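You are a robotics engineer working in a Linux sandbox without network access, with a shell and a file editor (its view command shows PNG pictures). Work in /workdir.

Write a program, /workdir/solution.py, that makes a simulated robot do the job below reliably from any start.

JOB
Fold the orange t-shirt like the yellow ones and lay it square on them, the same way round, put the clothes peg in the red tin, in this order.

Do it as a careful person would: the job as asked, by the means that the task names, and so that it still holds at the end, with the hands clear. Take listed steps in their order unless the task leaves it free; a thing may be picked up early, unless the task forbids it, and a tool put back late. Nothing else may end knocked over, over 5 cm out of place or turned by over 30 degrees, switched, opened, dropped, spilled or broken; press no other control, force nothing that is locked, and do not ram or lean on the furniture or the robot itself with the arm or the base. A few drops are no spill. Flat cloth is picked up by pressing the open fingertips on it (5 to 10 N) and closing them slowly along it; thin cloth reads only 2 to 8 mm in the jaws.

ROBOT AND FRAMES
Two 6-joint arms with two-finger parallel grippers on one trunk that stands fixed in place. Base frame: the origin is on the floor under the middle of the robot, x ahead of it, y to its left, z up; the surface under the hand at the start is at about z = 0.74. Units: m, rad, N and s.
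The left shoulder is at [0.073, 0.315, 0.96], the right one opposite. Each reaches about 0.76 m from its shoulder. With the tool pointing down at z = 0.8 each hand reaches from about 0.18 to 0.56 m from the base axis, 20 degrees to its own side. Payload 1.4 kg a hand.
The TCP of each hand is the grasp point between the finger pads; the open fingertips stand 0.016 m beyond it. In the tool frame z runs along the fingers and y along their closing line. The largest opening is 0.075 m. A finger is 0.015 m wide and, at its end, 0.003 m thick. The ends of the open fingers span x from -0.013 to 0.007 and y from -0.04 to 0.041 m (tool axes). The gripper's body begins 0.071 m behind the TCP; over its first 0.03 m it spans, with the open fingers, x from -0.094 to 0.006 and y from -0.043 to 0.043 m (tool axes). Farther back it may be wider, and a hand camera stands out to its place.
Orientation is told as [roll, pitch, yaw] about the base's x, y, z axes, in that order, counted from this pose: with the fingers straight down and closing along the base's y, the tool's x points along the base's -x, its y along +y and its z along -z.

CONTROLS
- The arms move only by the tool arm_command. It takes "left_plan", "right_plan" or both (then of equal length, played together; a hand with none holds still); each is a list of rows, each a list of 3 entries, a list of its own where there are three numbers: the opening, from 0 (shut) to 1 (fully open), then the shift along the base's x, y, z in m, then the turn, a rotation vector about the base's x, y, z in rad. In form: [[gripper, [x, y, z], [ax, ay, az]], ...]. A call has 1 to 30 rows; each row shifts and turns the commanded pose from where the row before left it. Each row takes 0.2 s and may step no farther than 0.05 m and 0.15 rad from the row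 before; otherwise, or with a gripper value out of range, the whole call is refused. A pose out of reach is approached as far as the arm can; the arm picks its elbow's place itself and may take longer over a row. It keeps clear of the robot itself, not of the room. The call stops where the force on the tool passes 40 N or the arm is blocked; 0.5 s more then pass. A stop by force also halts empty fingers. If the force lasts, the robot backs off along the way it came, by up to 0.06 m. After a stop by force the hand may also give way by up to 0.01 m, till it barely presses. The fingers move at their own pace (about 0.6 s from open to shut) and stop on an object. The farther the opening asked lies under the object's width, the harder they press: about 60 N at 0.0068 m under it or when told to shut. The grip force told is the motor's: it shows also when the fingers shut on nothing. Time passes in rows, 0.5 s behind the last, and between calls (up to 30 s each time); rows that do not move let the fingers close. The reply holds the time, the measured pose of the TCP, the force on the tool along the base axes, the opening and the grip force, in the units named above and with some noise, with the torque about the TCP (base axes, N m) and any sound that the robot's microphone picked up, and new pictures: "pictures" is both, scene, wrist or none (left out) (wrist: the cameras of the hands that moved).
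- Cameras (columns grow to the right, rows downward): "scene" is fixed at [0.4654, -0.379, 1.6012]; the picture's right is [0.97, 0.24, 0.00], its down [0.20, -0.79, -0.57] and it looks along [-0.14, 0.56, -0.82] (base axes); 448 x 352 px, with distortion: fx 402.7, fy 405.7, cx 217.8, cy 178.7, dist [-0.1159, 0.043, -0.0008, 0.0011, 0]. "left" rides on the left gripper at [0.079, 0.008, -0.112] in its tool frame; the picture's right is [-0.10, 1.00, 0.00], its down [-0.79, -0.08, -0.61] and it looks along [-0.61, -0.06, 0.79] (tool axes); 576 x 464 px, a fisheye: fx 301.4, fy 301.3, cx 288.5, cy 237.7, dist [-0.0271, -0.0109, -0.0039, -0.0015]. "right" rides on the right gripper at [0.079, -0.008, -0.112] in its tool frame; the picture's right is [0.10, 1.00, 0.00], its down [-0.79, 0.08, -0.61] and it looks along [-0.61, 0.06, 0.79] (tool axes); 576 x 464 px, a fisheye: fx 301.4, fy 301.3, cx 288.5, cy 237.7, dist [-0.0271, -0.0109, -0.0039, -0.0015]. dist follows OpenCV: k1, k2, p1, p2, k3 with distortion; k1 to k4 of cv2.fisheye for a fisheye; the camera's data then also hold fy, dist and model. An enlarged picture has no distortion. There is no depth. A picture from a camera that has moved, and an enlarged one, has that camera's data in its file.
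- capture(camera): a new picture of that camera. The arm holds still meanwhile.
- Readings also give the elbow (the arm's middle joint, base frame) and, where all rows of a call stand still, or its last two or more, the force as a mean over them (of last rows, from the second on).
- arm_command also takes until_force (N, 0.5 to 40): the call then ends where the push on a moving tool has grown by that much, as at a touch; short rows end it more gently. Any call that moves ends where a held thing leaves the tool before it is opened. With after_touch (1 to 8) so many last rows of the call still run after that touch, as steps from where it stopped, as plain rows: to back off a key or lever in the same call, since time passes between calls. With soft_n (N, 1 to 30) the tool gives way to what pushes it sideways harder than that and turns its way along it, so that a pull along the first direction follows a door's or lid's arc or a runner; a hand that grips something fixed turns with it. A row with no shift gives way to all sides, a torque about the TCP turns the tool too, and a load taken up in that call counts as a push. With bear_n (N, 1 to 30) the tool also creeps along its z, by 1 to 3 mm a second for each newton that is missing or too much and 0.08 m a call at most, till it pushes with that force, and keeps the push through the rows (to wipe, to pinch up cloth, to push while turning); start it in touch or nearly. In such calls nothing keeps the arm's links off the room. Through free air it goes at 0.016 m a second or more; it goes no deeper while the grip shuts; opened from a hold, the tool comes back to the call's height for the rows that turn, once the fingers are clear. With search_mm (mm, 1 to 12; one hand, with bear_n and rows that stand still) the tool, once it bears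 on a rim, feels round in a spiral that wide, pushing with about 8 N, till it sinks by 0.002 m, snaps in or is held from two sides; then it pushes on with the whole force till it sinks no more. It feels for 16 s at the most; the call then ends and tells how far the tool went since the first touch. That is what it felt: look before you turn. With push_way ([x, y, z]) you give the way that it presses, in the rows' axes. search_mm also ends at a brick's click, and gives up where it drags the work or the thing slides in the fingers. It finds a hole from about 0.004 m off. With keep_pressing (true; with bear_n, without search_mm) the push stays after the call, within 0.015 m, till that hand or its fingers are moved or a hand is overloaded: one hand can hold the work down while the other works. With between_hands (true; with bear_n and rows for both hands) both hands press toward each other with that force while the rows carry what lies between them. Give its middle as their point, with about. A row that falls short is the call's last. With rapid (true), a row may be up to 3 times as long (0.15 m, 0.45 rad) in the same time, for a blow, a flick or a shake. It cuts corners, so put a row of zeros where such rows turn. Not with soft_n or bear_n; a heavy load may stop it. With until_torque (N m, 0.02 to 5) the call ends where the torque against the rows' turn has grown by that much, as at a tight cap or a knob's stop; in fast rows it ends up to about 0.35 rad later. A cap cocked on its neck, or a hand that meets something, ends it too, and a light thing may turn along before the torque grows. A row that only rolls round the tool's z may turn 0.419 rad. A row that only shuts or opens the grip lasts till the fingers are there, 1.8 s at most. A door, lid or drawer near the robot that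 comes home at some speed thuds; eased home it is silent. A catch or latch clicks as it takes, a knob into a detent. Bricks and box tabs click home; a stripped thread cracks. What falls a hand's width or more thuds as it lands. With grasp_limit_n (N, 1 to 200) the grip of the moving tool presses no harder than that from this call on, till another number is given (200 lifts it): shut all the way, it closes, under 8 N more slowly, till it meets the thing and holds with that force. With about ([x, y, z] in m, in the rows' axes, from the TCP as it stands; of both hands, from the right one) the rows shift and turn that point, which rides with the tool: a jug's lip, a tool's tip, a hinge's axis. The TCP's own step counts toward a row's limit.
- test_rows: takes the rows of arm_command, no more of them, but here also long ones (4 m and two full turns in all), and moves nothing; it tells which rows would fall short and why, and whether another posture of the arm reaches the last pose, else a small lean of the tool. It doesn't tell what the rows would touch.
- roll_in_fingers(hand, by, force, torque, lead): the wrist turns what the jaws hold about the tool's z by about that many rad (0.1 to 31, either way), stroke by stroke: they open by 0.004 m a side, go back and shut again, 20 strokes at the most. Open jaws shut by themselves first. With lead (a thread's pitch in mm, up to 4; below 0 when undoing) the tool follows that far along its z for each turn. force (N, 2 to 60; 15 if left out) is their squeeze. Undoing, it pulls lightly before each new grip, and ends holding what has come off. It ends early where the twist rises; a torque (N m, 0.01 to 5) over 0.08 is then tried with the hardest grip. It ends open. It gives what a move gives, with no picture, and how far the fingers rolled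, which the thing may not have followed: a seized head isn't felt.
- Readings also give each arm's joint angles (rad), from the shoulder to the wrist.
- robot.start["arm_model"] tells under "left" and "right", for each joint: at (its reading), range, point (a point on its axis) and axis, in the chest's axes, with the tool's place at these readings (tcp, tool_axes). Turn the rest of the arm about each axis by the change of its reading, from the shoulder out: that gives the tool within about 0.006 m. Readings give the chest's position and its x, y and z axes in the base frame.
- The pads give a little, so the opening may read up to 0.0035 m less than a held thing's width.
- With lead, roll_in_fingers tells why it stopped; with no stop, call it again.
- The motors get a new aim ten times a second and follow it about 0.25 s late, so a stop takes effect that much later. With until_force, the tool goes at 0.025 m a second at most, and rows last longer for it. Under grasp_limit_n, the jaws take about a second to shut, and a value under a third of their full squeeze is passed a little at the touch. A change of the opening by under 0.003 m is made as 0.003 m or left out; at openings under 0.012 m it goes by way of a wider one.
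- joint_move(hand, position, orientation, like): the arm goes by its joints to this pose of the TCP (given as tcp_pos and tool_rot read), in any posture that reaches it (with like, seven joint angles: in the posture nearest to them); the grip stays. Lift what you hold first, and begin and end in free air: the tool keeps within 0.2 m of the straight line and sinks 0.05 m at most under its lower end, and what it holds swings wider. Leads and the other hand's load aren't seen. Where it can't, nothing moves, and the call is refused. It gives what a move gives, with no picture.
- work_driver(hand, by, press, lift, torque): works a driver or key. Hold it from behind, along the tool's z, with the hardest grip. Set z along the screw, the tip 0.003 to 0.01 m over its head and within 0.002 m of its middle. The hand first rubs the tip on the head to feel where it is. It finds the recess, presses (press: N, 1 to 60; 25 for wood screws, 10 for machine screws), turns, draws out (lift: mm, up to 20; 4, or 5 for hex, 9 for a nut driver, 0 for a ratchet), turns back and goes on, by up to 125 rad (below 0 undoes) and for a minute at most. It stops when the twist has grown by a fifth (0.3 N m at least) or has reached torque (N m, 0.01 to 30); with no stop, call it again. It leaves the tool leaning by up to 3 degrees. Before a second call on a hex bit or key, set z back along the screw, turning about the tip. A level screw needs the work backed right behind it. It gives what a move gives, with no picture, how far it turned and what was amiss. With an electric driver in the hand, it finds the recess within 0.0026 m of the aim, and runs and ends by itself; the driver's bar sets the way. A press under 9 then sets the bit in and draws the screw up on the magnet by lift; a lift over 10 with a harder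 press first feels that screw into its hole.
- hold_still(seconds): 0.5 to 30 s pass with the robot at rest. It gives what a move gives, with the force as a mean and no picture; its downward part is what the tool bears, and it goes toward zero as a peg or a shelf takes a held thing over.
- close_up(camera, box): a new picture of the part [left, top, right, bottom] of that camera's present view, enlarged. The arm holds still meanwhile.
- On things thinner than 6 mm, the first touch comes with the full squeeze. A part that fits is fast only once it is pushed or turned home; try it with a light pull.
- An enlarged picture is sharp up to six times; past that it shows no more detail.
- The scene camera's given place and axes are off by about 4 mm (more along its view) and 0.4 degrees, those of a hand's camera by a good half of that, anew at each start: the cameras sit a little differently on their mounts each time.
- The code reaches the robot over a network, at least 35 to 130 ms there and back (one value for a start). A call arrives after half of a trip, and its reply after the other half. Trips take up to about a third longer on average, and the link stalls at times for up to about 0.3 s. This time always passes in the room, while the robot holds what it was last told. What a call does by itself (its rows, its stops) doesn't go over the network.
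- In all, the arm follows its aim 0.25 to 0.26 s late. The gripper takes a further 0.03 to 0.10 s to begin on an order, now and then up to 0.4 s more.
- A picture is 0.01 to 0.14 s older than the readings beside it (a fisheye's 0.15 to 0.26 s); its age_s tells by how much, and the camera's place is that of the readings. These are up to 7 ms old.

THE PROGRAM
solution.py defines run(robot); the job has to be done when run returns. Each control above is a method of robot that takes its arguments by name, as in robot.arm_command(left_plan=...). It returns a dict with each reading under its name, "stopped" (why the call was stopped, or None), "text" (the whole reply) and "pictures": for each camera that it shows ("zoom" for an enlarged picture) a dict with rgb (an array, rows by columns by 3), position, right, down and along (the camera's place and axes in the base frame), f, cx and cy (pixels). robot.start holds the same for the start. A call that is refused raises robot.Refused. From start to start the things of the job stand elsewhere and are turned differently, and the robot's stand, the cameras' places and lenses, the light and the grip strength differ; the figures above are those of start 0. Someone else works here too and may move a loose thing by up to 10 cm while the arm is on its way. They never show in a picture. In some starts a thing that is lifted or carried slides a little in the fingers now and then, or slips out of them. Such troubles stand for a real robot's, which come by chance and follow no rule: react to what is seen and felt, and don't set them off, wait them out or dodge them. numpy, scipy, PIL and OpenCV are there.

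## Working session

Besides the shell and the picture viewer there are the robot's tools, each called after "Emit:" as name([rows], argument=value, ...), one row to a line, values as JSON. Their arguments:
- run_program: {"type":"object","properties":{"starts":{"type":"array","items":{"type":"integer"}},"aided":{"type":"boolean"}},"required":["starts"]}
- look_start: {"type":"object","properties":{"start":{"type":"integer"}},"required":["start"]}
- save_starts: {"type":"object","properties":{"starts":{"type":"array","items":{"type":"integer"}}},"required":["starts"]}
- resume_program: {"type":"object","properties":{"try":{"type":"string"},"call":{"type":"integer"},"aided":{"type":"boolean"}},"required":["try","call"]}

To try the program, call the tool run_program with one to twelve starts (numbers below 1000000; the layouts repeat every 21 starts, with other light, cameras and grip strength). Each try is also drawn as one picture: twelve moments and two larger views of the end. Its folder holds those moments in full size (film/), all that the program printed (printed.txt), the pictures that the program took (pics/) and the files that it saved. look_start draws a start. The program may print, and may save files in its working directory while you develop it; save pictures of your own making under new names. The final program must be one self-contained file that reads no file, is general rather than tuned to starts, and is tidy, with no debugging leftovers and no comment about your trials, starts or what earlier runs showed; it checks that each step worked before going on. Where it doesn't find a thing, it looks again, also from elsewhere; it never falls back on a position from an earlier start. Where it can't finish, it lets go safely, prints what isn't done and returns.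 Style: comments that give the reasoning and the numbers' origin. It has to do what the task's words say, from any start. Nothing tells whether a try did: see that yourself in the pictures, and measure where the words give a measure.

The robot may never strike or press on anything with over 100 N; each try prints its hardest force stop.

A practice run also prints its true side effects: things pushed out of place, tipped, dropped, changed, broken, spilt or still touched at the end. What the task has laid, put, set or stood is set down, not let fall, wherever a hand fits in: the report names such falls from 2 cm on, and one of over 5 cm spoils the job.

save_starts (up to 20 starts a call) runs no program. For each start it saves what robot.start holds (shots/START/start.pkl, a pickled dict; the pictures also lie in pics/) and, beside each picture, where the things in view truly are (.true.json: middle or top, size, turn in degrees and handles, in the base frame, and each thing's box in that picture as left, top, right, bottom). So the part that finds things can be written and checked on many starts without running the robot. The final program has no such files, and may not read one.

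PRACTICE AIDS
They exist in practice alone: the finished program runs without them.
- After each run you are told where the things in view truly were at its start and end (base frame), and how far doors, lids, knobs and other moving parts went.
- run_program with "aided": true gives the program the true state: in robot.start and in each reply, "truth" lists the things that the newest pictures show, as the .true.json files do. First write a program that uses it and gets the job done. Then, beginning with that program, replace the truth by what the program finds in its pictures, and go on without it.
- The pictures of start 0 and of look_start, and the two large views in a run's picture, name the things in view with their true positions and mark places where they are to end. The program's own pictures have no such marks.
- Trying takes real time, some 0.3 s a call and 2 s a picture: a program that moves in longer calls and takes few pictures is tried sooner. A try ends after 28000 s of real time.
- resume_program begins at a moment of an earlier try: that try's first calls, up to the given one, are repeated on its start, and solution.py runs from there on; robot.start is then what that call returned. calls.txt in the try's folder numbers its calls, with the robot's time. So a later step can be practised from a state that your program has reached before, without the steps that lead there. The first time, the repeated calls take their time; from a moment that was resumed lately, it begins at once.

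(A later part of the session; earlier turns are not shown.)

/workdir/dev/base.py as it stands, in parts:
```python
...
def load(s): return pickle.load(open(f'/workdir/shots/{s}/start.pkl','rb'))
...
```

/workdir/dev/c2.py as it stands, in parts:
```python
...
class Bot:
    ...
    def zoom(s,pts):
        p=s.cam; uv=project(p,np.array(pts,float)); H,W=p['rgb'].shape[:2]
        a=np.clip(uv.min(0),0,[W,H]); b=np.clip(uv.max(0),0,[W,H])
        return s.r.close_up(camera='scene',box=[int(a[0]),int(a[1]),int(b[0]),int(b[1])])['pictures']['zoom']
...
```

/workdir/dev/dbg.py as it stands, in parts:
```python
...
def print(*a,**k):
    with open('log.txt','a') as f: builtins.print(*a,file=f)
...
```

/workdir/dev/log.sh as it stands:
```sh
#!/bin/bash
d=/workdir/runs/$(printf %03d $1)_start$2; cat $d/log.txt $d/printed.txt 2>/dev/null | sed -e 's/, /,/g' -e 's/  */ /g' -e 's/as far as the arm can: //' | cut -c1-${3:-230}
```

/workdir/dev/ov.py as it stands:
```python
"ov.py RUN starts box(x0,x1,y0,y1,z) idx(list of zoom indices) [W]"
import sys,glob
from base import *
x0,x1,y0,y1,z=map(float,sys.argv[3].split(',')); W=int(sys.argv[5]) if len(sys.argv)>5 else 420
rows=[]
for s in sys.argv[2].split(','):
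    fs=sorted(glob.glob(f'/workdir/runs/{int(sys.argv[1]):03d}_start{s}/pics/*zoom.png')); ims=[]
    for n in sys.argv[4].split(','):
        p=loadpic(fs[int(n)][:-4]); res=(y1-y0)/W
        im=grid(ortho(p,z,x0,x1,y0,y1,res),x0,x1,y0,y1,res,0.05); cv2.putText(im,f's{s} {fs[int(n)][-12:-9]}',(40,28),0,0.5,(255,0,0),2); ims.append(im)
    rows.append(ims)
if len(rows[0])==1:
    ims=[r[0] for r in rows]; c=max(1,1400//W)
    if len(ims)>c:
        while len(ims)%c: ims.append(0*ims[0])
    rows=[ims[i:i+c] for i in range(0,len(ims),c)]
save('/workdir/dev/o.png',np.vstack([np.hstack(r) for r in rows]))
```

Emit:
run_program(starts=[1,4,13,8,3,11], aided=true)

```text
start 1: the program ran to its end; ended at 167 s after 102 calls; force stops 0; side effects: none; picture: runs/013_start1/film.png
truly, at the start (base frame, m): orange t-shirt middle [0.497, -0.113, 0.742], its own corners (two of the hem, then the upper outer ends) [[0.288, 0.081, 0.742], [0.247, -0.249, 0.742], [0.579, -0.377, 0.743], [0.642, 0.123, 0.743]], the middle of its top edge [0.698, -0.138, 0.742], 100% lying open; clothes peg middle [0.537, 0.368, 0.747], turned -89.0 degrees; peg tin top [0.653, 0.319, 0.744], turned -67.0 degrees; folded yellow t-shirt middle [0.341, 0.342, 0.771], turned -106.0 degrees; folded yellow t-shirt middle [0.348, 0.332, 0.75], turned -109.0 degrees
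truly, at the end (base frame, m): orange t-shirt middle [0.373, 0.364, 0.796], its own corners (two of the hem, then the upper outer ends) [[0.387, 0.376, 0.783], [0.402, 0.374, 0.783], [0.438, 0.221, 0.763], [0.43, 0.317, 0.79]], the middle of its top edge [0.407, 0.275, 0.798], 26% lying open; clothes peg middle [0.537, 0.368, 0.747], turned -89.0 degrees; peg tin top [0.653, 0.319, 0.744], turned -67.0 degrees; folded yellow t-shirt middle [0.345, 0.328, 0.771], turned -117.0 degrees; porch post middle [0.29, -0.525, 0.764], turned -90.0 degrees; folded yellow t-shirt middle [0.348, 0.328, 0.75], turned -113.0 degrees; porch post middle [0.37, -0.525, 0.764], turned -90.0 degrees; gable with a hole middle [0.295, -0.585, 0.777], turned 0.0 degrees; chimney middle [0.47, -0.525, 0.759], turned -90.0 degrees; plain gable middle [0.475, -0.585, 0.777], turned 0.0 degrees; long plain log middle [0.295, -0.645, 0.75], turned 0.0 degrees; long green log middle [0.475, -0.645, 0.75], turned 0.0 degrees; long green log middle [0.295, -0.695, 0.75], turned 0.0 degrees

start 4: the program ran to its end; ended at 141 s after 81 calls; force stops 0; side effects: none; picture: runs/013_start4/film.png
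truly, at the start (base frame, m): orange t-shirt middle [0.492, -0.098, 0.742], its own corners (two of the hem, then the upper outer ends) [[0.234, 0.025, 0.742], [0.294, -0.303, 0.742], [0.65, -0.326, 0.743], [0.56, 0.171, 0.743]], the middle of its top edge [0.692, -0.062, 0.742], 100% lying open; clothes peg middle [0.515, 0.396, 0.747], turned -73.0 degrees; peg tin top [0.668, 0.339, 0.744], turned -112.0 degrees; folded yellow t-shirt middle [0.336, 0.309, 0.771], turned -88.0 degrees; folded yellow t-shirt middle [0.347, 0.302, 0.75], turned -90.0 degrees
truly, at the end (base frame, m): orange t-shirt middle [0.42, -0.03, 0.751], its own corners (two of the hem, then the upper outer ends) [[0.442, 0.036, 0.747], [0.503, -0.111, 0.742], [0.494, -0.075, 0.747], [0.489, -0.072, 0.76]], the middle of its top edge [0.549, -0.029, 0.744], 32% lying open; clothes peg middle [0.515, 0.396, 0.747], turned -73.0 degrees; peg tin top [0.668, 0.339, 0.744], turned -112.0 degrees; porch post middle [0.29, -0.475, 0.764], turned -90.0 degrees; porch post middle [0.37, -0.475, 0.764], turned -90.0 degrees; folded yellow t-shirt middle [0.336, 0.309, 0.771], turned -88.0 degrees; gable with a hole middle [0.295, -0.535, 0.777], turned 0.0 degrees; folded yellow t-shirt middle [0.347, 0.302, 0.75], turned -90.0 degrees; chimney middle [0.47, -0.475, 0.759], turned -90.0 degrees; plain gable middle [0.475, -0.535, 0.777], turned 0.0 degrees; long plain log middle [0.295, -0.595, 0.75], turned 0.0 degrees; long green log middle [0.295, -0.645, 0.75], turned 0.0 degrees; long green log middle [0.475, -0.595, 0.75], turned 0.0 degrees; long plain log middle [0.475, -0.645, 0.75], turned 0.0 degrees; long plain log middle [0.295, -0.695, 0.75], turned 0.0 degrees

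start 13: the program ran to its end; ended at 196 s after 119 calls; force stops 2, the hardest at 40 N; side effects: none; picture: runs/013_start13/film.png
truly, at the start (base frame, m): orange t-shirt middle [0.562, -0.14, 0.742], its own corners (two of the hem, then the upper outer ends) [[0.348, 0.049, 0.742], [0.315, -0.283, 0.742], [0.652, -0.402, 0.743], [0.701, 0.1, 0.743]], the middle of its top edge [0.764, -0.159, 0.742], 100% lying open; clothes peg middle [0.548, 0.263, 0.747], turned -92.0 degrees; peg tin top [0.697, 0.346, 0.744], turned -128.0 degrees; folded yellow t-shirt middle [0.364, 0.279, 0.771], turned -85.0 degrees; folded yellow t-shirt middle [0.377, 0.275, 0.75], turned -88.0 degrees
truly, at the end (base frame, m): orange t-shirt middle [0.294, 0.348, 0.777], its own corners (two of the hem, then the upper outer ends) [[0.273, 0.141, 0.748], [0.349, 0.177, 0.771], [0.272, 0.368, 0.821], [0.263, 0.414, 0.77]], the middle of its top edge [0.325, 0.49, 0.744], 29% lying open; clothes peg middle [0.548, 0.263, 0.747], turned -92.0 degrees; peg tin top [0.697, 0.346, 0.744], turned -128.0 degrees; porch post middle [0.34, -0.525, 0.764], turned -90.0 degrees; folded yellow t-shirt middle [0.364, 0.278, 0.771], turned -86.0 degrees; porch post middle [0.42, -0.525, 0.764], turned -90.0 degrees; folded yellow t-shirt middle [0.377, 0.274, 0.75], turned -88.0 degrees; gable with a hole middle [0.345, -0.585, 0.777], turned 0.0 degrees; chimney middle [0.52, -0.525, 0.759], turned -90.0 degrees; long plain log middle [0.345, -0.645, 0.75], turned 0.0 degrees; plain gable middle [0.525, -0.585, 0.777], turned 0.0 degrees

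start 8: the program ran to its end; ended at 180 s after 138 calls; force stops 1, the hardest at 40 N; side effects: none; picture: runs/013_start8/film.png
truly, at the start (base frame, m): orange t-shirt middle [0.458, -0.14, 0.742], its own corners (two of the hem, then the upper outer ends) [[0.218, 0.014, 0.742], [0.236, -0.318, 0.742], [0.586, -0.386, 0.743], [0.559, 0.118, 0.743]], the middle of its top edge [0.661, -0.129, 0.742], 100% lying open; clothes peg middle [0.554, 0.269, 0.747], turned -76.0 degrees; peg tin top [0.667, 0.286, 0.744], turned -72.0 degrees; folded yellow t-shirt middle [0.347, 0.293, 0.771], turned -92.0 degrees; folded yellow t-shirt middle [0.357, 0.283, 0.75], turned -94.0 degrees
truly, at the end (base frame, m): orange t-shirt middle [0.4, -0.161, 0.754], its own corners (two of the hem, then the upper outer ends) [[0.482, 0.02, 0.754], [0.531, 0.021, 0.742], [0.511, -0.336, 0.741], [0.41, -0.234, 0.763]], the middle of its top edge [0.298, -0.227, 0.742], 47% lying open; clothes peg middle [0.554, 0.269, 0.747], turned -76.0 degrees; peg tin top [0.667, 0.286, 0.744], turned -72.0 degrees; folded yellow t-shirt middle [0.347, 0.293, 0.771], turned -92.0 degrees; folded yellow t-shirt middle [0.357, 0.283, 0.75], turned -94.0 degrees; red tin middle [0.667, 0.286, 0.76], turned -72.0 degrees

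start 3: the program ran to its end; ended at 179 s after 140 calls; force stops 1, the hardest at 40 N; side effects: none; picture: runs/013_start3/film.png
truly, at the start (base frame, m): orange t-shirt middle [0.41, -0.187, 0.742], its own corners (two of the hem, then the upper outer ends) [[0.176, -0.024, 0.742], [0.181, -0.357, 0.742], [0.529, -0.437, 0.742], [0.521, 0.067, 0.743]], the middle of its top edge [0.613, -0.184, 0.742], 100% lying open; clothes peg middle [0.474, 0.278, 0.747], turned -90.0 degrees; peg tin top [0.592, 0.255, 0.744], turned -65.0 degrees; folded yellow t-shirt middle [0.292, 0.279, 0.771], turned -79.0 degrees; folded yellow t-shirt middle [0.305, 0.279, 0.75], turned -82.0 degrees
truly, at the end (base frame, m): orange t-shirt middle [0.348, 0.102, 0.769], its own corners (two of the hem, then the upper outer ends) [[0.315, -0.037, 0.758], [0.308, -0.067, 0.742], [0.218, 0.256, 0.786], [0.369, 0.003, 0.791]], the middle of its top edge [0.362, 0.171, 0.761], 35% lying open; clothes peg middle [0.474, 0.278, 0.747], turned -90.0 degrees; peg tin top [0.592, 0.255, 0.744], turned -65.0 degrees; folded yellow t-shirt middle [0.292, 0.279, 0.771], turned -79.0 degrees; folded yellow t-shirt middle [0.305, 0.279, 0.75], turned -82.0 degrees; red tin middle [0.592, 0.255, 0.76], turned -65.0 degrees

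start 11: the program ran to its end; ended at 231 s after 126 calls; force stops 0; side effects: line tee is still touched; picture: runs/013_start11/film.png
truly, at the start (base frame, m): orange t-shirt middle [0.503, -0.158, 0.742], its own corners (two of the hem, then the upper outer ends) [[0.224, -0.1, 0.742], [0.358, -0.404, 0.742], [0.709, -0.343, 0.743], [0.506, 0.119, 0.743]], the middle of its top edge [0.688, -0.077, 0.742], 100% lying open; clothes peg middle [0.539, 0.258, 0.747], turned -83.0 degrees; peg tin top [0.679, 0.31, 0.744], turned -94.0 degrees; folded yellow t-shirt middle [0.314, 0.307, 0.771], turned -93.0 degrees; folded yellow t-shirt middle [0.324, 0.296, 0.75], turned -95.0 degrees; red tin middle [0.679, 0.31, 0.76], turned -94.0 degrees
truly, at the end (base frame, m): orange t-shirt middle [0.252, 0.349, 0.793], its own corners (two of the hem, then the upper outer ends) [[0.352, 0.446, 0.742], [0.299, 0.354, 0.783], [0.34, 0.45, 0.772], [0.3, 0.184, 0.741]], the middle of its top edge [0.169, 0.321, 0.769], 26% lying open; clothes peg middle [0.539, 0.258, 0.747], turned -83.0 degrees; peg tin top [0.679, 0.31, 0.744], turned -94.0 degrees; folded yellow t-shirt middle [0.314, 0.307, 0.771], turned -93.0 degrees; porch post middle [0.29, -0.525, 0.764], turned -90.0 degrees; folded yellow t-shirt middle [0.324, 0.296, 0.75], turned -95.0 degrees; porch post middle [0.37, -0.525, 0.764], turned -90.0 degrees; gable with a hole middle [0.295, -0.585, 0.777], turned 0.0 degrees; chimney middle [0.47, -0.525, 0.759], turned -90.0 degrees; plain gable middle [0.475, -0.585, 0.777], turned 0.0 degrees; long plain log middle [0.295, -0.645, 0.75], turned 0.0 degrees; long green log middle [0.295, -0.695, 0.75], turned 0.0 degrees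; long green log middle [0.475, -0.645, 0.75], turned 0.0 degrees
```

```bash
cd /workdir/dev; python3 ov.py 13 1,4,13,8,3,11 0.15,0.75,-0.45,0.2,0.745 0,1,3,4 330; grep -h -E "^(corners|outline)" ../runs/013_start{1,4}/log.txt | sed 's/np.float64//g'
```

```text
corners [[(0.0), (0.064)], [(0.02), (0.22)], [(0.365), (0.269)], [(0.339), (0.15)]]
corners [[(-0.001), (0.062)], [(0.03), (0.193)], [(0.374), (0.163)], [(0.334), (0.156)], [(0.42), (0.081)]] 0.782
outline [0.374, -0.094, 0.74] -104 [0.411, 0.207] fill 0.928
outline [0.441, -0.044, 0.74] -152 [0.414, 0.22] fill 0.807
outline [0.568, -0.007, 0.74] 44 [0.183, 0.256] fill 0.903
outline [0.396, -0.077, 0.74] -29 [0.269, 0.148] fill 0.686
corners [[(-0.002), (0.06)], [(0.005), (0.219)], [(0.356), (0.304)], [(0.344), (0.13)]]
corners [[(-0.004), (0.057)], [(0.022), (0.202)], [(0.362), (0.123)], [(0.338), (0.135)], [(0.417), (0.076)]] 0.774
outline [0.363, -0.097, 0.74] -107 [0.421, 0.209] fill 0.901
outline [0.401, 0.032, 0.74] 74 [0.207, 0.238] fill 0.88
outline [0.415, -0.027, 0.74] 22 [0.232, 0.23] fill 0.884
```

View /workdir/dev/o.png

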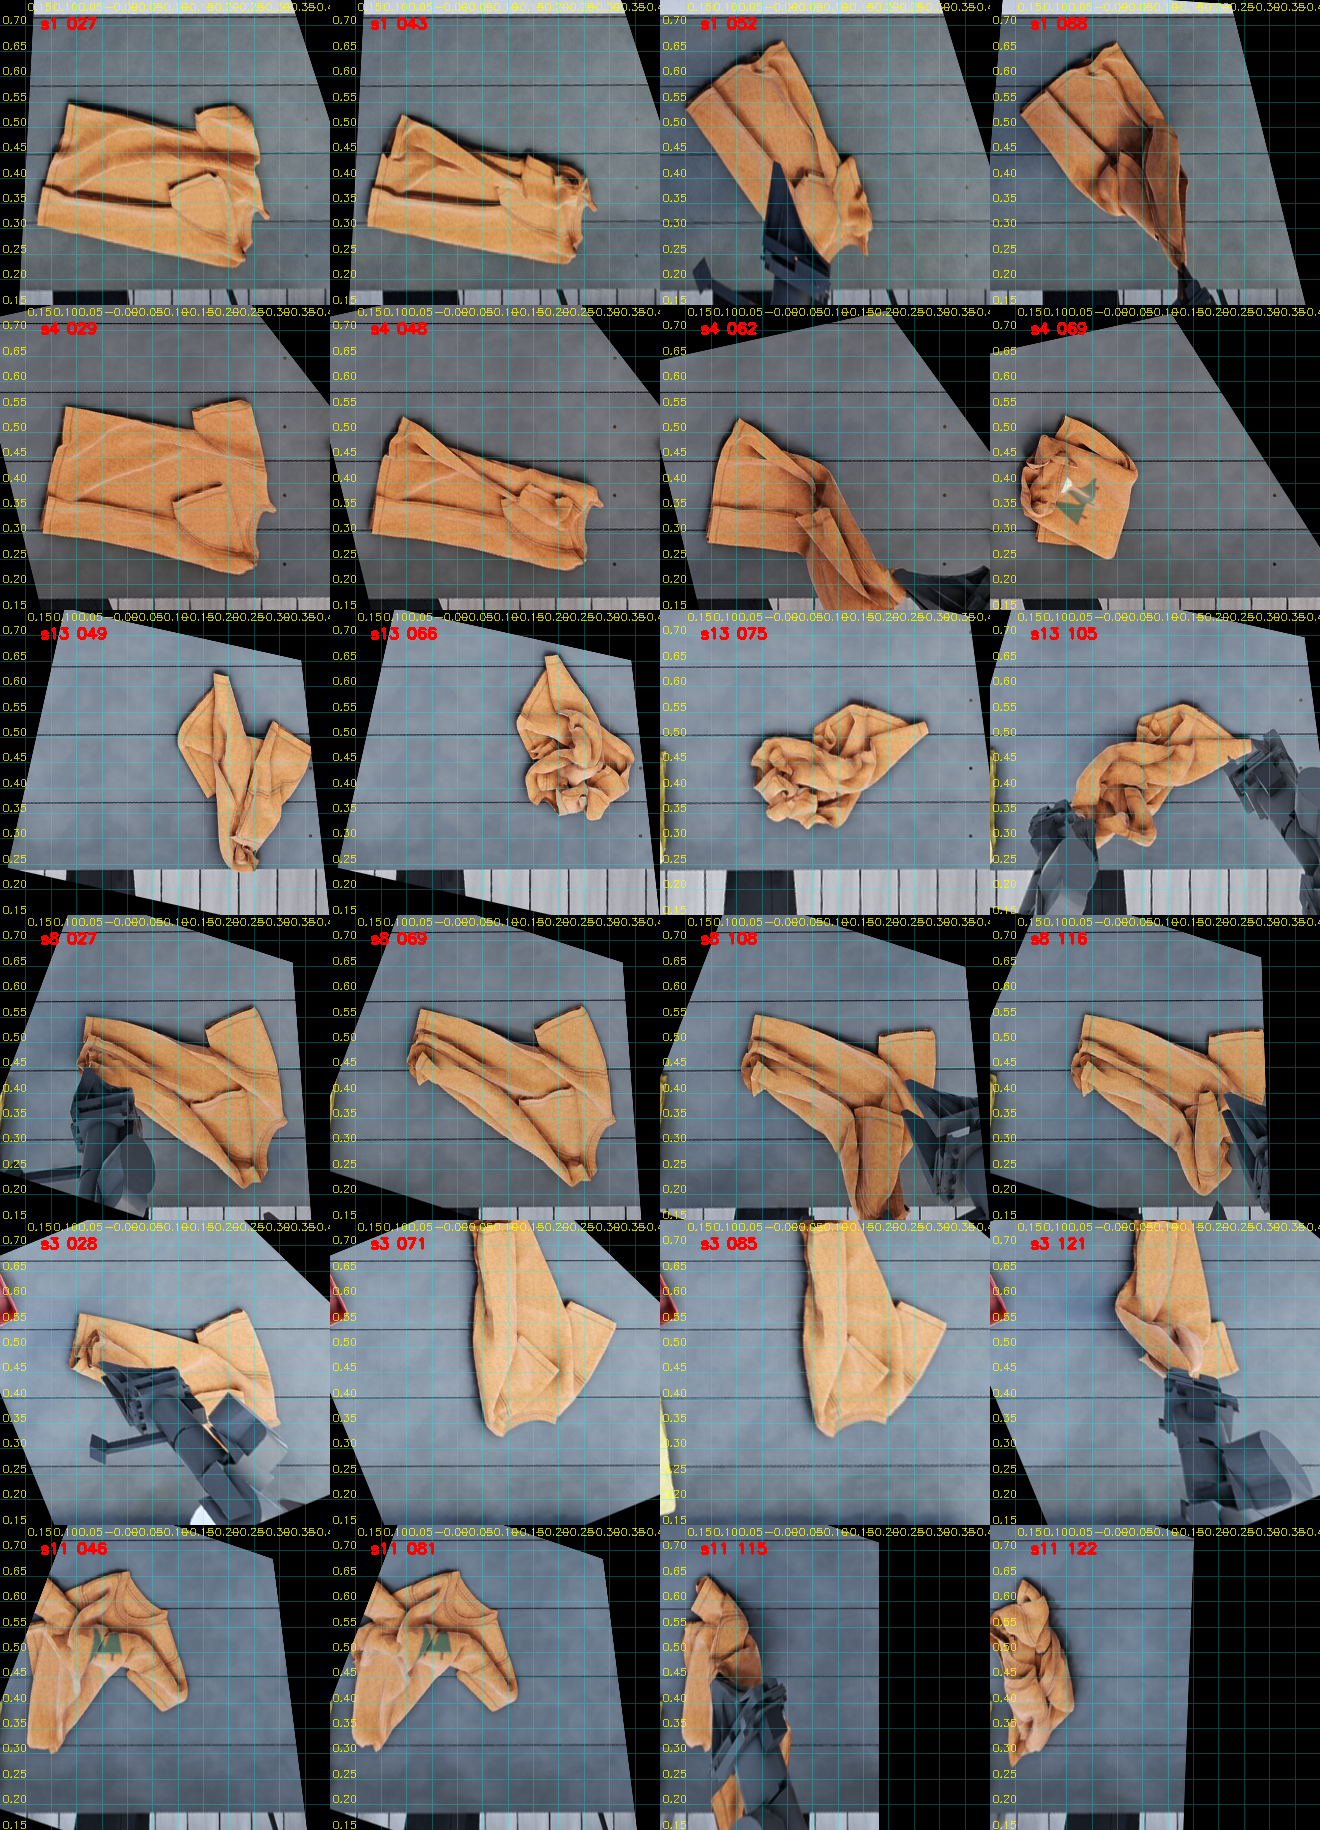

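```bash
cd /workdir/dev; ./log.sh 13 8 200 | sed -n '14,36p'; echo; ./log.sh 13 13 220 | sed -n '1,14p'; echo; ./log.sh 13 11 220 | sed -n '1,14p'
```

```text
 25.1 up r [0.608,-0.018,0.752] r=[0.0,-0.63,0.48] Fz=2.9 w=0.0025 g=52.2 
L0 0.39252394351887104
 30.6 lift l [0.619,0.023,1.059] r=[0.7,-0.55,-1.54] Fz=-0.1 w=0.0028 g=52.4 err=[-14,-10,4] 
 30.6 lift r [0.604,-0.353,1.091] r=[0.65,-0.44,-1.08] Fz=-2.7 w=0.0022 g=51.5 err=[-20,-3,-24] 
 36.9 lay l [0.491,0.013,0.806] r=[0.12,-0.03,-1.34] Fz=1.1 w=0.0028 g=52.0 err=[173,-80,54] stopped in row 26 (left hand): the arm was blocked; the commanded pose is now the measured one
 36.9 lay r [0.264,-0.285,0.775] r=[0.08,-0.02,-1.17] Fz=0.8 w=0.0022 g=52.5 err=[14,4,23] stopped in row 26 (left hand): the arm was blocked; the commanded pose is now the measured one
 37.9 jaws l [0.491,0.013,0.806] r=[0.12,-0.03,-1.34] Fz=1.7 w=0.0257 g=0.0 
 37.9 jaws r [0.264,-0.285,0.775] r=[0.08,-0.02,-1.16] Fz=-0.3 w=0.0264 g=0.0 
 38.8 park l [0.491,0.013,0.806] r=[0.12,-0.03,-1.34] Fz=0.6 w=0.0257 g=0.1 err=[191,-347,-144] !! s far as the arm can: row 1 (row 1: joint 3,4 at its end (1 is at the shoulder); short by 0.042 m and
 38.8 park r [0.253,-0.283,0.811] r=[0.09,-0.02,-1.16] Fz=-1.1 w=0.0264 g=0.1 err=[33,237,-119] 
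 39.7 park+ l [0.491,0.013,0.806] r=[0.12,-0.03,-1.34] Fz=0.5 w=0.0257 g=0.0 err=[191,-347,-144] !! s far as the arm can: row 1 (row 1: joint 3,4 at its end (1 is at the shoulder); short by 0.019 m an
 39.7 park+ r [0.245,-0.291,0.814] r=[0.06,-0.01,-1.16] Fz=-1.9 w=0.0264 g=0.0 err=[25,229,-116] 
 40.5 park+ l [0.491,0.013,0.806] r=[0.12,-0.03,-1.34] Fz=-0.5 w=0.0257 g=0.2 err=[191,-347,-144] !! s far as the arm can: row 1 (row 1: joint 3,4 at its end (1 is at the shoulder); short by 0.02 m an
 40.5 park+ r [0.246,-0.303,0.819] r=[0.06,-0.01,-1.16] Fz=-1.4 w=0.0264 g=0.1 err=[26,217,-111] 
corners [[np.float64(0.001),np.float64(0.005)],[np.float64(-0.021),np.float64(0.014)],[np.float64(0.232),np.float64(0.244)],[np.float64(0.306),np.float64(0.105)]]
 41.5 go l [0.491,0.014,0.806] r=[0.12,-0.03,-1.33] Fz=0.3 w=0.0298 g=0.0 err=[-11,-17,-34] !! s far as the arm can: row 1 (row 1: joint 3,4 at its end (1 is at the shoulder); short by 0.003 m and 0.0
 41.5 go r [0.291,-0.303,0.829] r=[0.07,-0.02,-1.11] Fz=0.4 w=0.0304 g=0.1 err=[-254,-20,-11] 
 42.3 go+ l [0.489,0.015,0.803] r=[0.11,-0.02,-1.33] Fz=-3.1 w=0.0298 g=0.0 err=[-13,-16,-37] !! s far as the arm can: row 1 (row 1: joint 3,4 at its end (1 is at the shoulder); short by 0.003 m and 0
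 42.3 go+ r [0.311,-0.303,0.83] r=[0.08,-0.02,-1.11] Fz=-0.8 w=0.0304 g=0.1 err=[-233,-20,-10] 
 43.1 go+ l [0.489,0.015,0.803] r=[0.11,-0.02,-1.32] Fz=-1.0 w=0.0298 g=0.0 err=[-13,-16,-37] !! s far as the arm can: row 1 (row 1: joint 3,4 at its end (1 is at the shoulder); short by 0.003 m and 0
 43.1 go+ r [0.331,-0.3,0.832] r=[0.08,-0.02,-1.1] Fz=-0.1 w=0.0304 g=0.1 err=[-214,-17,-8] 
 43.9 above l [0.489,0.015,0.803] r=[0.11,-0.02,-1.32] Fz=-0.9 w=0.0298 g=0.1 err=[-13,-15,28] !! s far as the arm can: row 1 (row 1: joint 3,4 at its end (1 is at the shoulder); short by 0.006 m and 
 43.9 above r [0.365,-0.296,0.824] r=[0.07,-0.01,-1.09] Fz=1.3 w=0.0304 g=0.0 err=[-180,-13,49] 

 3.4 clear l [0.373,-0.028,0.804] r=[-0.07,0.18,-0.13] Fz=-0.8 w=0.0304 g=0.0 err=[12,-3,2] 
 3.4 clear r [0.507,-0.28,0.87] r=[-0.01,-0.57,-0.01] Fz=0.6 w=0.0299 g=0.2 err=[-13,0,0] 
 4.1 above l [0.358,-0.022,0.779] r=[-0.04,0.27,-0.11] Fz=0.6 w=0.0304 g=0.0 err=[-3,3,2] 
 5.1 near l [0.352,-0.019,0.761] r=[-0.01,0.31,-0.1] Fz=1.2 w=0.0304 g=0.1 err=[-9,6,7] 
 5.8 near+ l [0.361,-0.027,0.756] r=[-0.04,0.26,-0.1] Fz=0.9 w=0.0304 g=0.0 err=[0,-2,2] 
 7.6 jaws l [0.362,-0.029,0.75] r=[-0.05,0.26,-0.1] Fz=5.6 w=0.0304 g=0.1 
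 10.8 jaws l [0.362,-0.029,0.749] r=[-0.05,0.26,-0.1] Fz=8.2 w=0.0 g=39.5 
 12.1 up l [0.361,-0.028,0.751] r=[-0.05,0.27,-0.1] Fz=0.6 w=0.0 g=39.0 
 13.1 jaws l [0.361,-0.029,0.751] r=[-0.05,0.27,-0.1] Fz=0.8 w=0.0299 g=0.1 
 13.8 above l [0.36,-0.027,0.763] r=[-0.05,0.27,-0.1] Fz=-1.0 w=0.0299 g=0.0 err=[-1,-2,-14] 
 14.6 near l [0.36,-0.025,0.765] r=[-0.04,0.26,-0.1] Fz=-0.8 w=0.0299 g=0.2 err=[0,0,11] 
 15.6 near+ l [0.359,-0.023,0.763] r=[-0.03,0.26,-0.1] Fz=0.3 w=0.0299 g=0.0 err=[-2,2,9] 
 16.5 near+ l [0.359,-0.023,0.762] r=[-0.03,0.26,-0.1] Fz=1.1 w=0.0299 g=0.0 err=[-1,1,8] 
 18.3 jaws l [0.363,-0.027,0.751] r=[-0.04,0.25,-0.1] Fz=1.7 w=0.0299 g=0.0 

 3.2 clear l [0.277,-0.162,0.807] r=[-0.06,0.26,0.37] Fz=-0.1 w=0.0298 g=0.1 err=[6,-5,5] 
 3.2 clear r [0.512,-0.283,0.874] r=[-0.01,-0.58,-0.02] Fz=0.8 w=0.0298 g=0.1 err=[-8,-3,4] 
 4.0 above l [0.266,-0.152,0.775] r=[0.04,0.31,0.43] Fz=-0.8 w=0.0298 g=0.1 err=[-5,6,-2] 
 5.0 near l [0.27,-0.161,0.77] r=[-0.0,0.31,0.43] Fz=1.0 w=0.0298 g=0.0 err=[-1,-3,16] 
 5.8 near+ l [0.27,-0.159,0.751] r=[0.01,0.31,0.43] Fz=0.8 w=0.0298 g=0.0 err=[-1,-1,-3] 
 7.7 jaws l [0.27,-0.16,0.75] r=[0.0,0.32,0.44] Fz=5.1 w=0.0298 g=0.0 
 15.9 jaws l [0.271,-0.166,0.749] r=[-0.03,0.35,0.43] Fz=8.9 w=0.004 g=17.3 
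 17.3 up l [0.27,-0.166,0.751] r=[-0.02,0.35,0.43] Fz=2.5 w=0.004 g=17.2 
 18.7 pull l [0.242,-0.151,0.751] r=[-0.48,0.3,0.19] Fz=0.0 w=0.0037 g=16.6 err=[-2,19,-11] 
 21.0 above r [0.618,-0.001,0.785] r=[0.0,-0.66,0.49] Fz=0.5 w=0.0298 g=0.0 err=[14,1,8] 
 22.1 near r [0.604,-0.004,0.753] r=[0.0,-0.59,0.5] Fz=0.5 w=0.0298 g=0.0 err=[0,-2,-1] 
 23.9 jaws r [0.605,-0.003,0.748] r=[0.0,-0.6,0.5] Fz=5.4 w=0.0298 g=0.1 
 29.1 jaws r [0.614,0.006,0.746] r=[0.01,-0.64,0.51] Fz=9.0 w=0.0 g=44.4 
 30.5 up r [0.614,0.006,0.749] r=[0.01,-0.64,0.51] Fz=2.6 w=0.0 g=43.7 
```

```bash
cd /workdir/dev; cat > pin.py <<'E'
import glob,re,sys
for r in sys.argv[1:]:
  for d in sorted(glob.glob(f'/workdir/runs/{int(r):03d}_start*')):
    try: L=open(d+'/log.txt').read().split('\n')
    except: continue
    out=[]; last={}
    for l in L:
        m=re.match(r'\s*([\d.]+) (\S+) (\w) \[(.*?)\] r=\[(.*?)\] Fz=(\S+) w=(\S+) g=(\S+)',l)
        if not m: continue
        t,tag,h,p,rr,F,w,g=m.groups(); H=last.setdefault(h,[]); H.append((float(t),tag,p,rr,float(F),float(w),float(g)))
        if tag=='up' and len(H)>2 and H[-2][1]=='jaws' and H[-3][1]=='jaws' and H[-3][5]>0.02 and H[-2][5]<0.02:
            a,c,u=H[-3:]; out.append(f"{h}{a[5]*1000:.0f}:{u[5]*1000:.1f}/{u[6]:.0f}({c[0]-a[0]:.0f}s F{a[4]:.0f},{c[4]:.0f})")
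    print(d[-11:],' '.join(out[:9]))
E
python3 pin.py 12 13; sed -n 8,14p ../runs/013_start8/calls.txt | cut -c1-300
```

```text
/012_start1 l30:3.1/50(3s F7,9) r30:2.2/50(4s F5,9) l60:3.4/50(4s F6,9) r60:3.8/50(4s F7,9)
012_start11 l30:4.0/17(8s F5,9) r30:0.0/44(5s F6,9) r30:0.0/44(3s F-0,2) r30:0.0/11(7s F1,9) l60:1.5/57(5s F1,8) r60:0.0/44(5s F2,9)
012_start13 l30:2.9/23(8s F6,8) r30:2.6/51(4s F5,10) l45:2.0/20(8s F4,10) r45:4.6/50(8s F7,8)
012_start17 l30:3.9/22(7s F6,8) r30:2.2/20(8s F5,9) l44:3.1/55(4s F3,7) r45:3.7/54(4s F5,9)
012_start19 l30:2.6/56(4s F6,9) r30:1.7/57(8s F7,8) l60:4.6/17(11s F5,9) r60:4.0/56(11s F6,9)
/012_start4 l30:3.0/50(4s F6,9) r30:2.5/20(7s F4,7) l45:4.0/50(8s F3,9) r45:4.0/16(8s F7,8)
/012_start6 l30:4.0/20(8s F6,8) r30:3.6/14(8s F6,8) l45:3.2/58(5s F2,8) r44:1.8/58(5s F8,8)
/012_start7 l30:3.7/12(8s F6,8) r30:1.9/57(4s F5,8) l45:3.4/26(8s F1,6) r45:3.4/56(8s F2,4)
/012_start8 l30:2.8/52(4s F6,8) r30:2.8/52(4s F5,6) l60:6.5/19(13s F6,9) r60:3.7/13(13s F5,8)
/012_start9 l30:4.1/18(7s F7,9) r30:3.2/18(7s F4,10) l45:0.0/39(5s F5,10) r45:4.9/50(5s F7,10) l45:0.0/38(4s F0,8) l45:0.0/38(5s F-0,10)
/013_start1 l30:3.4/30(3s F7,8) r30:1.6/50(4s F4,8) l30:3.1/50(3s F5,8) r30:3.4/30(3s F4,9) l45:0.0/34(9s F6,9) r44:3.1/22(9s F11,9)
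013_start11 l30:4.0/17(8s F5,9) r30:0.0/44(5s F5,9) r30:0.0/43(2s F1,1) r30:0.0/44(4s F2,8) l30:2.8/57(4s F5,8) r30:0.0/44(4s F8,10) r30:0.0/43(3s F8,9) r30:0.0/44(3s F8,10) l45:2.8/57(10s F5,8)
013_start13 l30:0.0/39(3s F6,8) l30:0.0/39(4s F2,8) l30:0.6/0(7s F0,10) r30:2.6/27(8s F6,9) l30:2.3/51(4s F5,9) r30:2.3/51(4s F4,9) l44:4.9/51(4s F6,8) r45:0.0/40(4s F6,9) r45:0.0/38(3s F1,7)
/013_start3 l30:3.0/54(3s F5,8) r30:2.6/54(4s F6,9) l30:1.9/54(4s F5,10) r30:0.0/41(4s F1,8) l45:3.8/54(4s F6,8) r45:0.0/41(4s F8,10) r45:0.0/40(3s F9,9)
/013_start4 l30:3.0/50(4s F6,9) r30:1.5/50(8s F3,7) l30:2.7/51(3s F6,10) r30:3.0/50(3s F4,9) l45:1.3/50(3s F5,3) r45:4.0/50(3s F7,2)
/013_start8 l30:2.8/52(4s F6,8) r30:2.5/52(4s F5,7) l30:2.5/52(4s F3,8) r30:0.0/40(4s F1,9) l45:6.2/21(15s F3,2) r45:0.0/40(15s F9,1) r44:0.0/40(4s F9,10)
8 14.6 s arm_command
9 14.7 s capture
10 16.9 s arm_command
11 18.1 s arm_command
12 19.9 s arm_command
13 23.7 s arm_command
14 25.1 s arm_command
```

```bash
cd /workdir/dev; ./log.sh 13 4 150 | sed -n '12,22p'; ls ../runs/013_start4/film; python3 - <<'E'
import cv2,glob,numpy as np
ims=[]
for s in (4,1,8):
    fs=sorted(glob.glob(f'/workdir/runs/013_start{s}/film/*.png'))
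    for f in fs[2:4]:
        im=cv2.imread(f); im=cv2.resize(im,(460,int(460*im.shape[0]/im.shape[1]))); cv2.putText(im,f's{s} '+f.split('/')[-1],(3,15),0,0.5,(0,0,255),2); ims.append(im)
cv2.imwrite('o.png',np.vstack([np.hstack(ims[0::2]),np.hstack(ims[1::2])]))
E
```

```text
 18.3 near r [0.576,0.043,0.75] r=[0.0,-0.58,0.59] Fz=1.4 w=0.03 g=0.1 err=[-3,-5,-4] 
 19.0 near+ r [0.576,0.045,0.75] r=[0.0,-0.58,0.6] Fz=0.8 w=0.03 g=0.1 err=[-3,-3,-4] 
 20.8 jaws r [0.581,0.05,0.748] r=[0.0,-0.61,0.6] Fz=3.0 w=0.03 g=0.1 
 29.0 jaws r [0.593,0.062,0.747] r=[0.0,-0.68,0.6] Fz=7.3 w=0.0015 g=49.4 
 30.4 up r [0.592,0.062,0.749] r=[0.01,-0.68,0.6] Fz=2.5 w=0.0015 g=49.7 
L0 0.4012705762701602
 36.8 lift l [0.621,0.029,1.055] r=[0.68,-0.54,-1.52] Fz=-0.7 w=0.0027 g=49.7 err=[-13,-4,0] 
 36.8 lift r [0.598,-0.355,1.081] r=[0.64,-0.4,-1.07] Fz=-2.7 w=0.0015 g=50.4 err=[-26,-5,-34] 
 42.6 lay l [0.327,0.097,0.753] r=[0.03,0.01,-1.48] Fz=-1.0 w=0.0027 g=50.5 err=[10,4,1] 
 42.6 lay r [0.255,-0.288,0.776] r=[0.06,-0.0,-1.16] Fz=0.4 w=0.0015 g=49.8 err=[5,1,24] 
 43.8 lay+ l [0.323,0.093,0.752] r=[0.03,0.0,-1.45] Fz=-1.1 w=0.0027 g=50.2 err=[6,0,0] 
00_0s.png
01_12s.png
02_29s.png
03_43s.png
04_54s.png
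05_66s.png
06_72s.png
07_83s.png
08_98s.png
09_113s.png
10_136s.png
11_141s.png
```

View /workdir/dev/o.png

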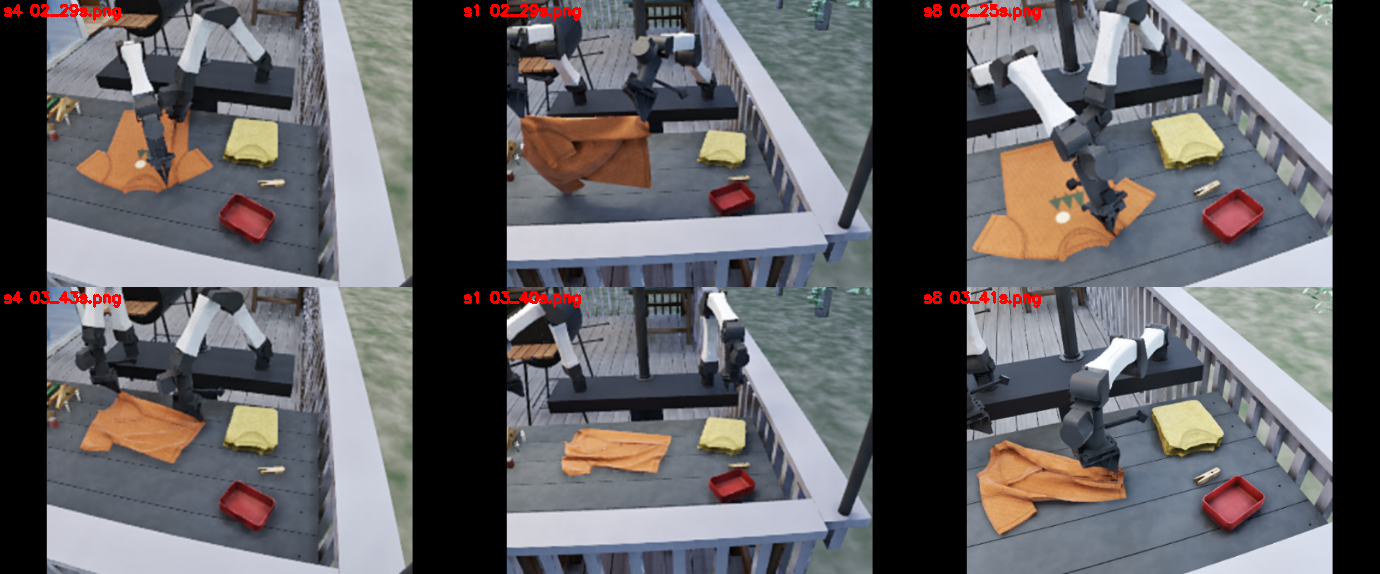

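```bash
cd /workdir/dev; python3 - <<'E'
import cv2,glob,numpy as np
from base import *
ims=[]
for r,s,i in((11,4,-1),(11,7,-2),(12,7,1)):
    f=sorted(glob.glob(f'/workdir/runs/{r:03d}_start{s}/pics/*zoom.png'))[i]; ims.append(cv2.resize(cv2.imread(f),(460,361)))
row2=[]
for s in (1,6,13):
    p=load(s)['pictures']['left']; row2.append(cv2.resize(p['rgb'][:,:,::-1],(460,361)))
cv2.imwrite('o.png',np.vstack([np.hstack(ims),np.hstack(row2)]))
E
ls ../runs/012_start4/pics | tail -12; ls ../runs | head -30 | tr '\n' ' '
```

```text
048_left.json
048_left.png
048_right.json
048_right.png
050_left.json
050_left.png
050_right.json
050_right.png
054_zoom.json
054_zoom.png
055_scene.json
055_scene.png
003_start4 004_start4 005_start4 006_start4 007_start4 008_start4 009_start4 010_start1 010_start16 010_start4 011_start1 011_start13 011_start16 011_start2 011_start4 011_start7 012_start1 012_start11 012_start13 012_start17 012_start19 012_start4 012_start6 012_start7 012_start8 012_start9 013_start1 013_start11 013_start13 013_start3 
```

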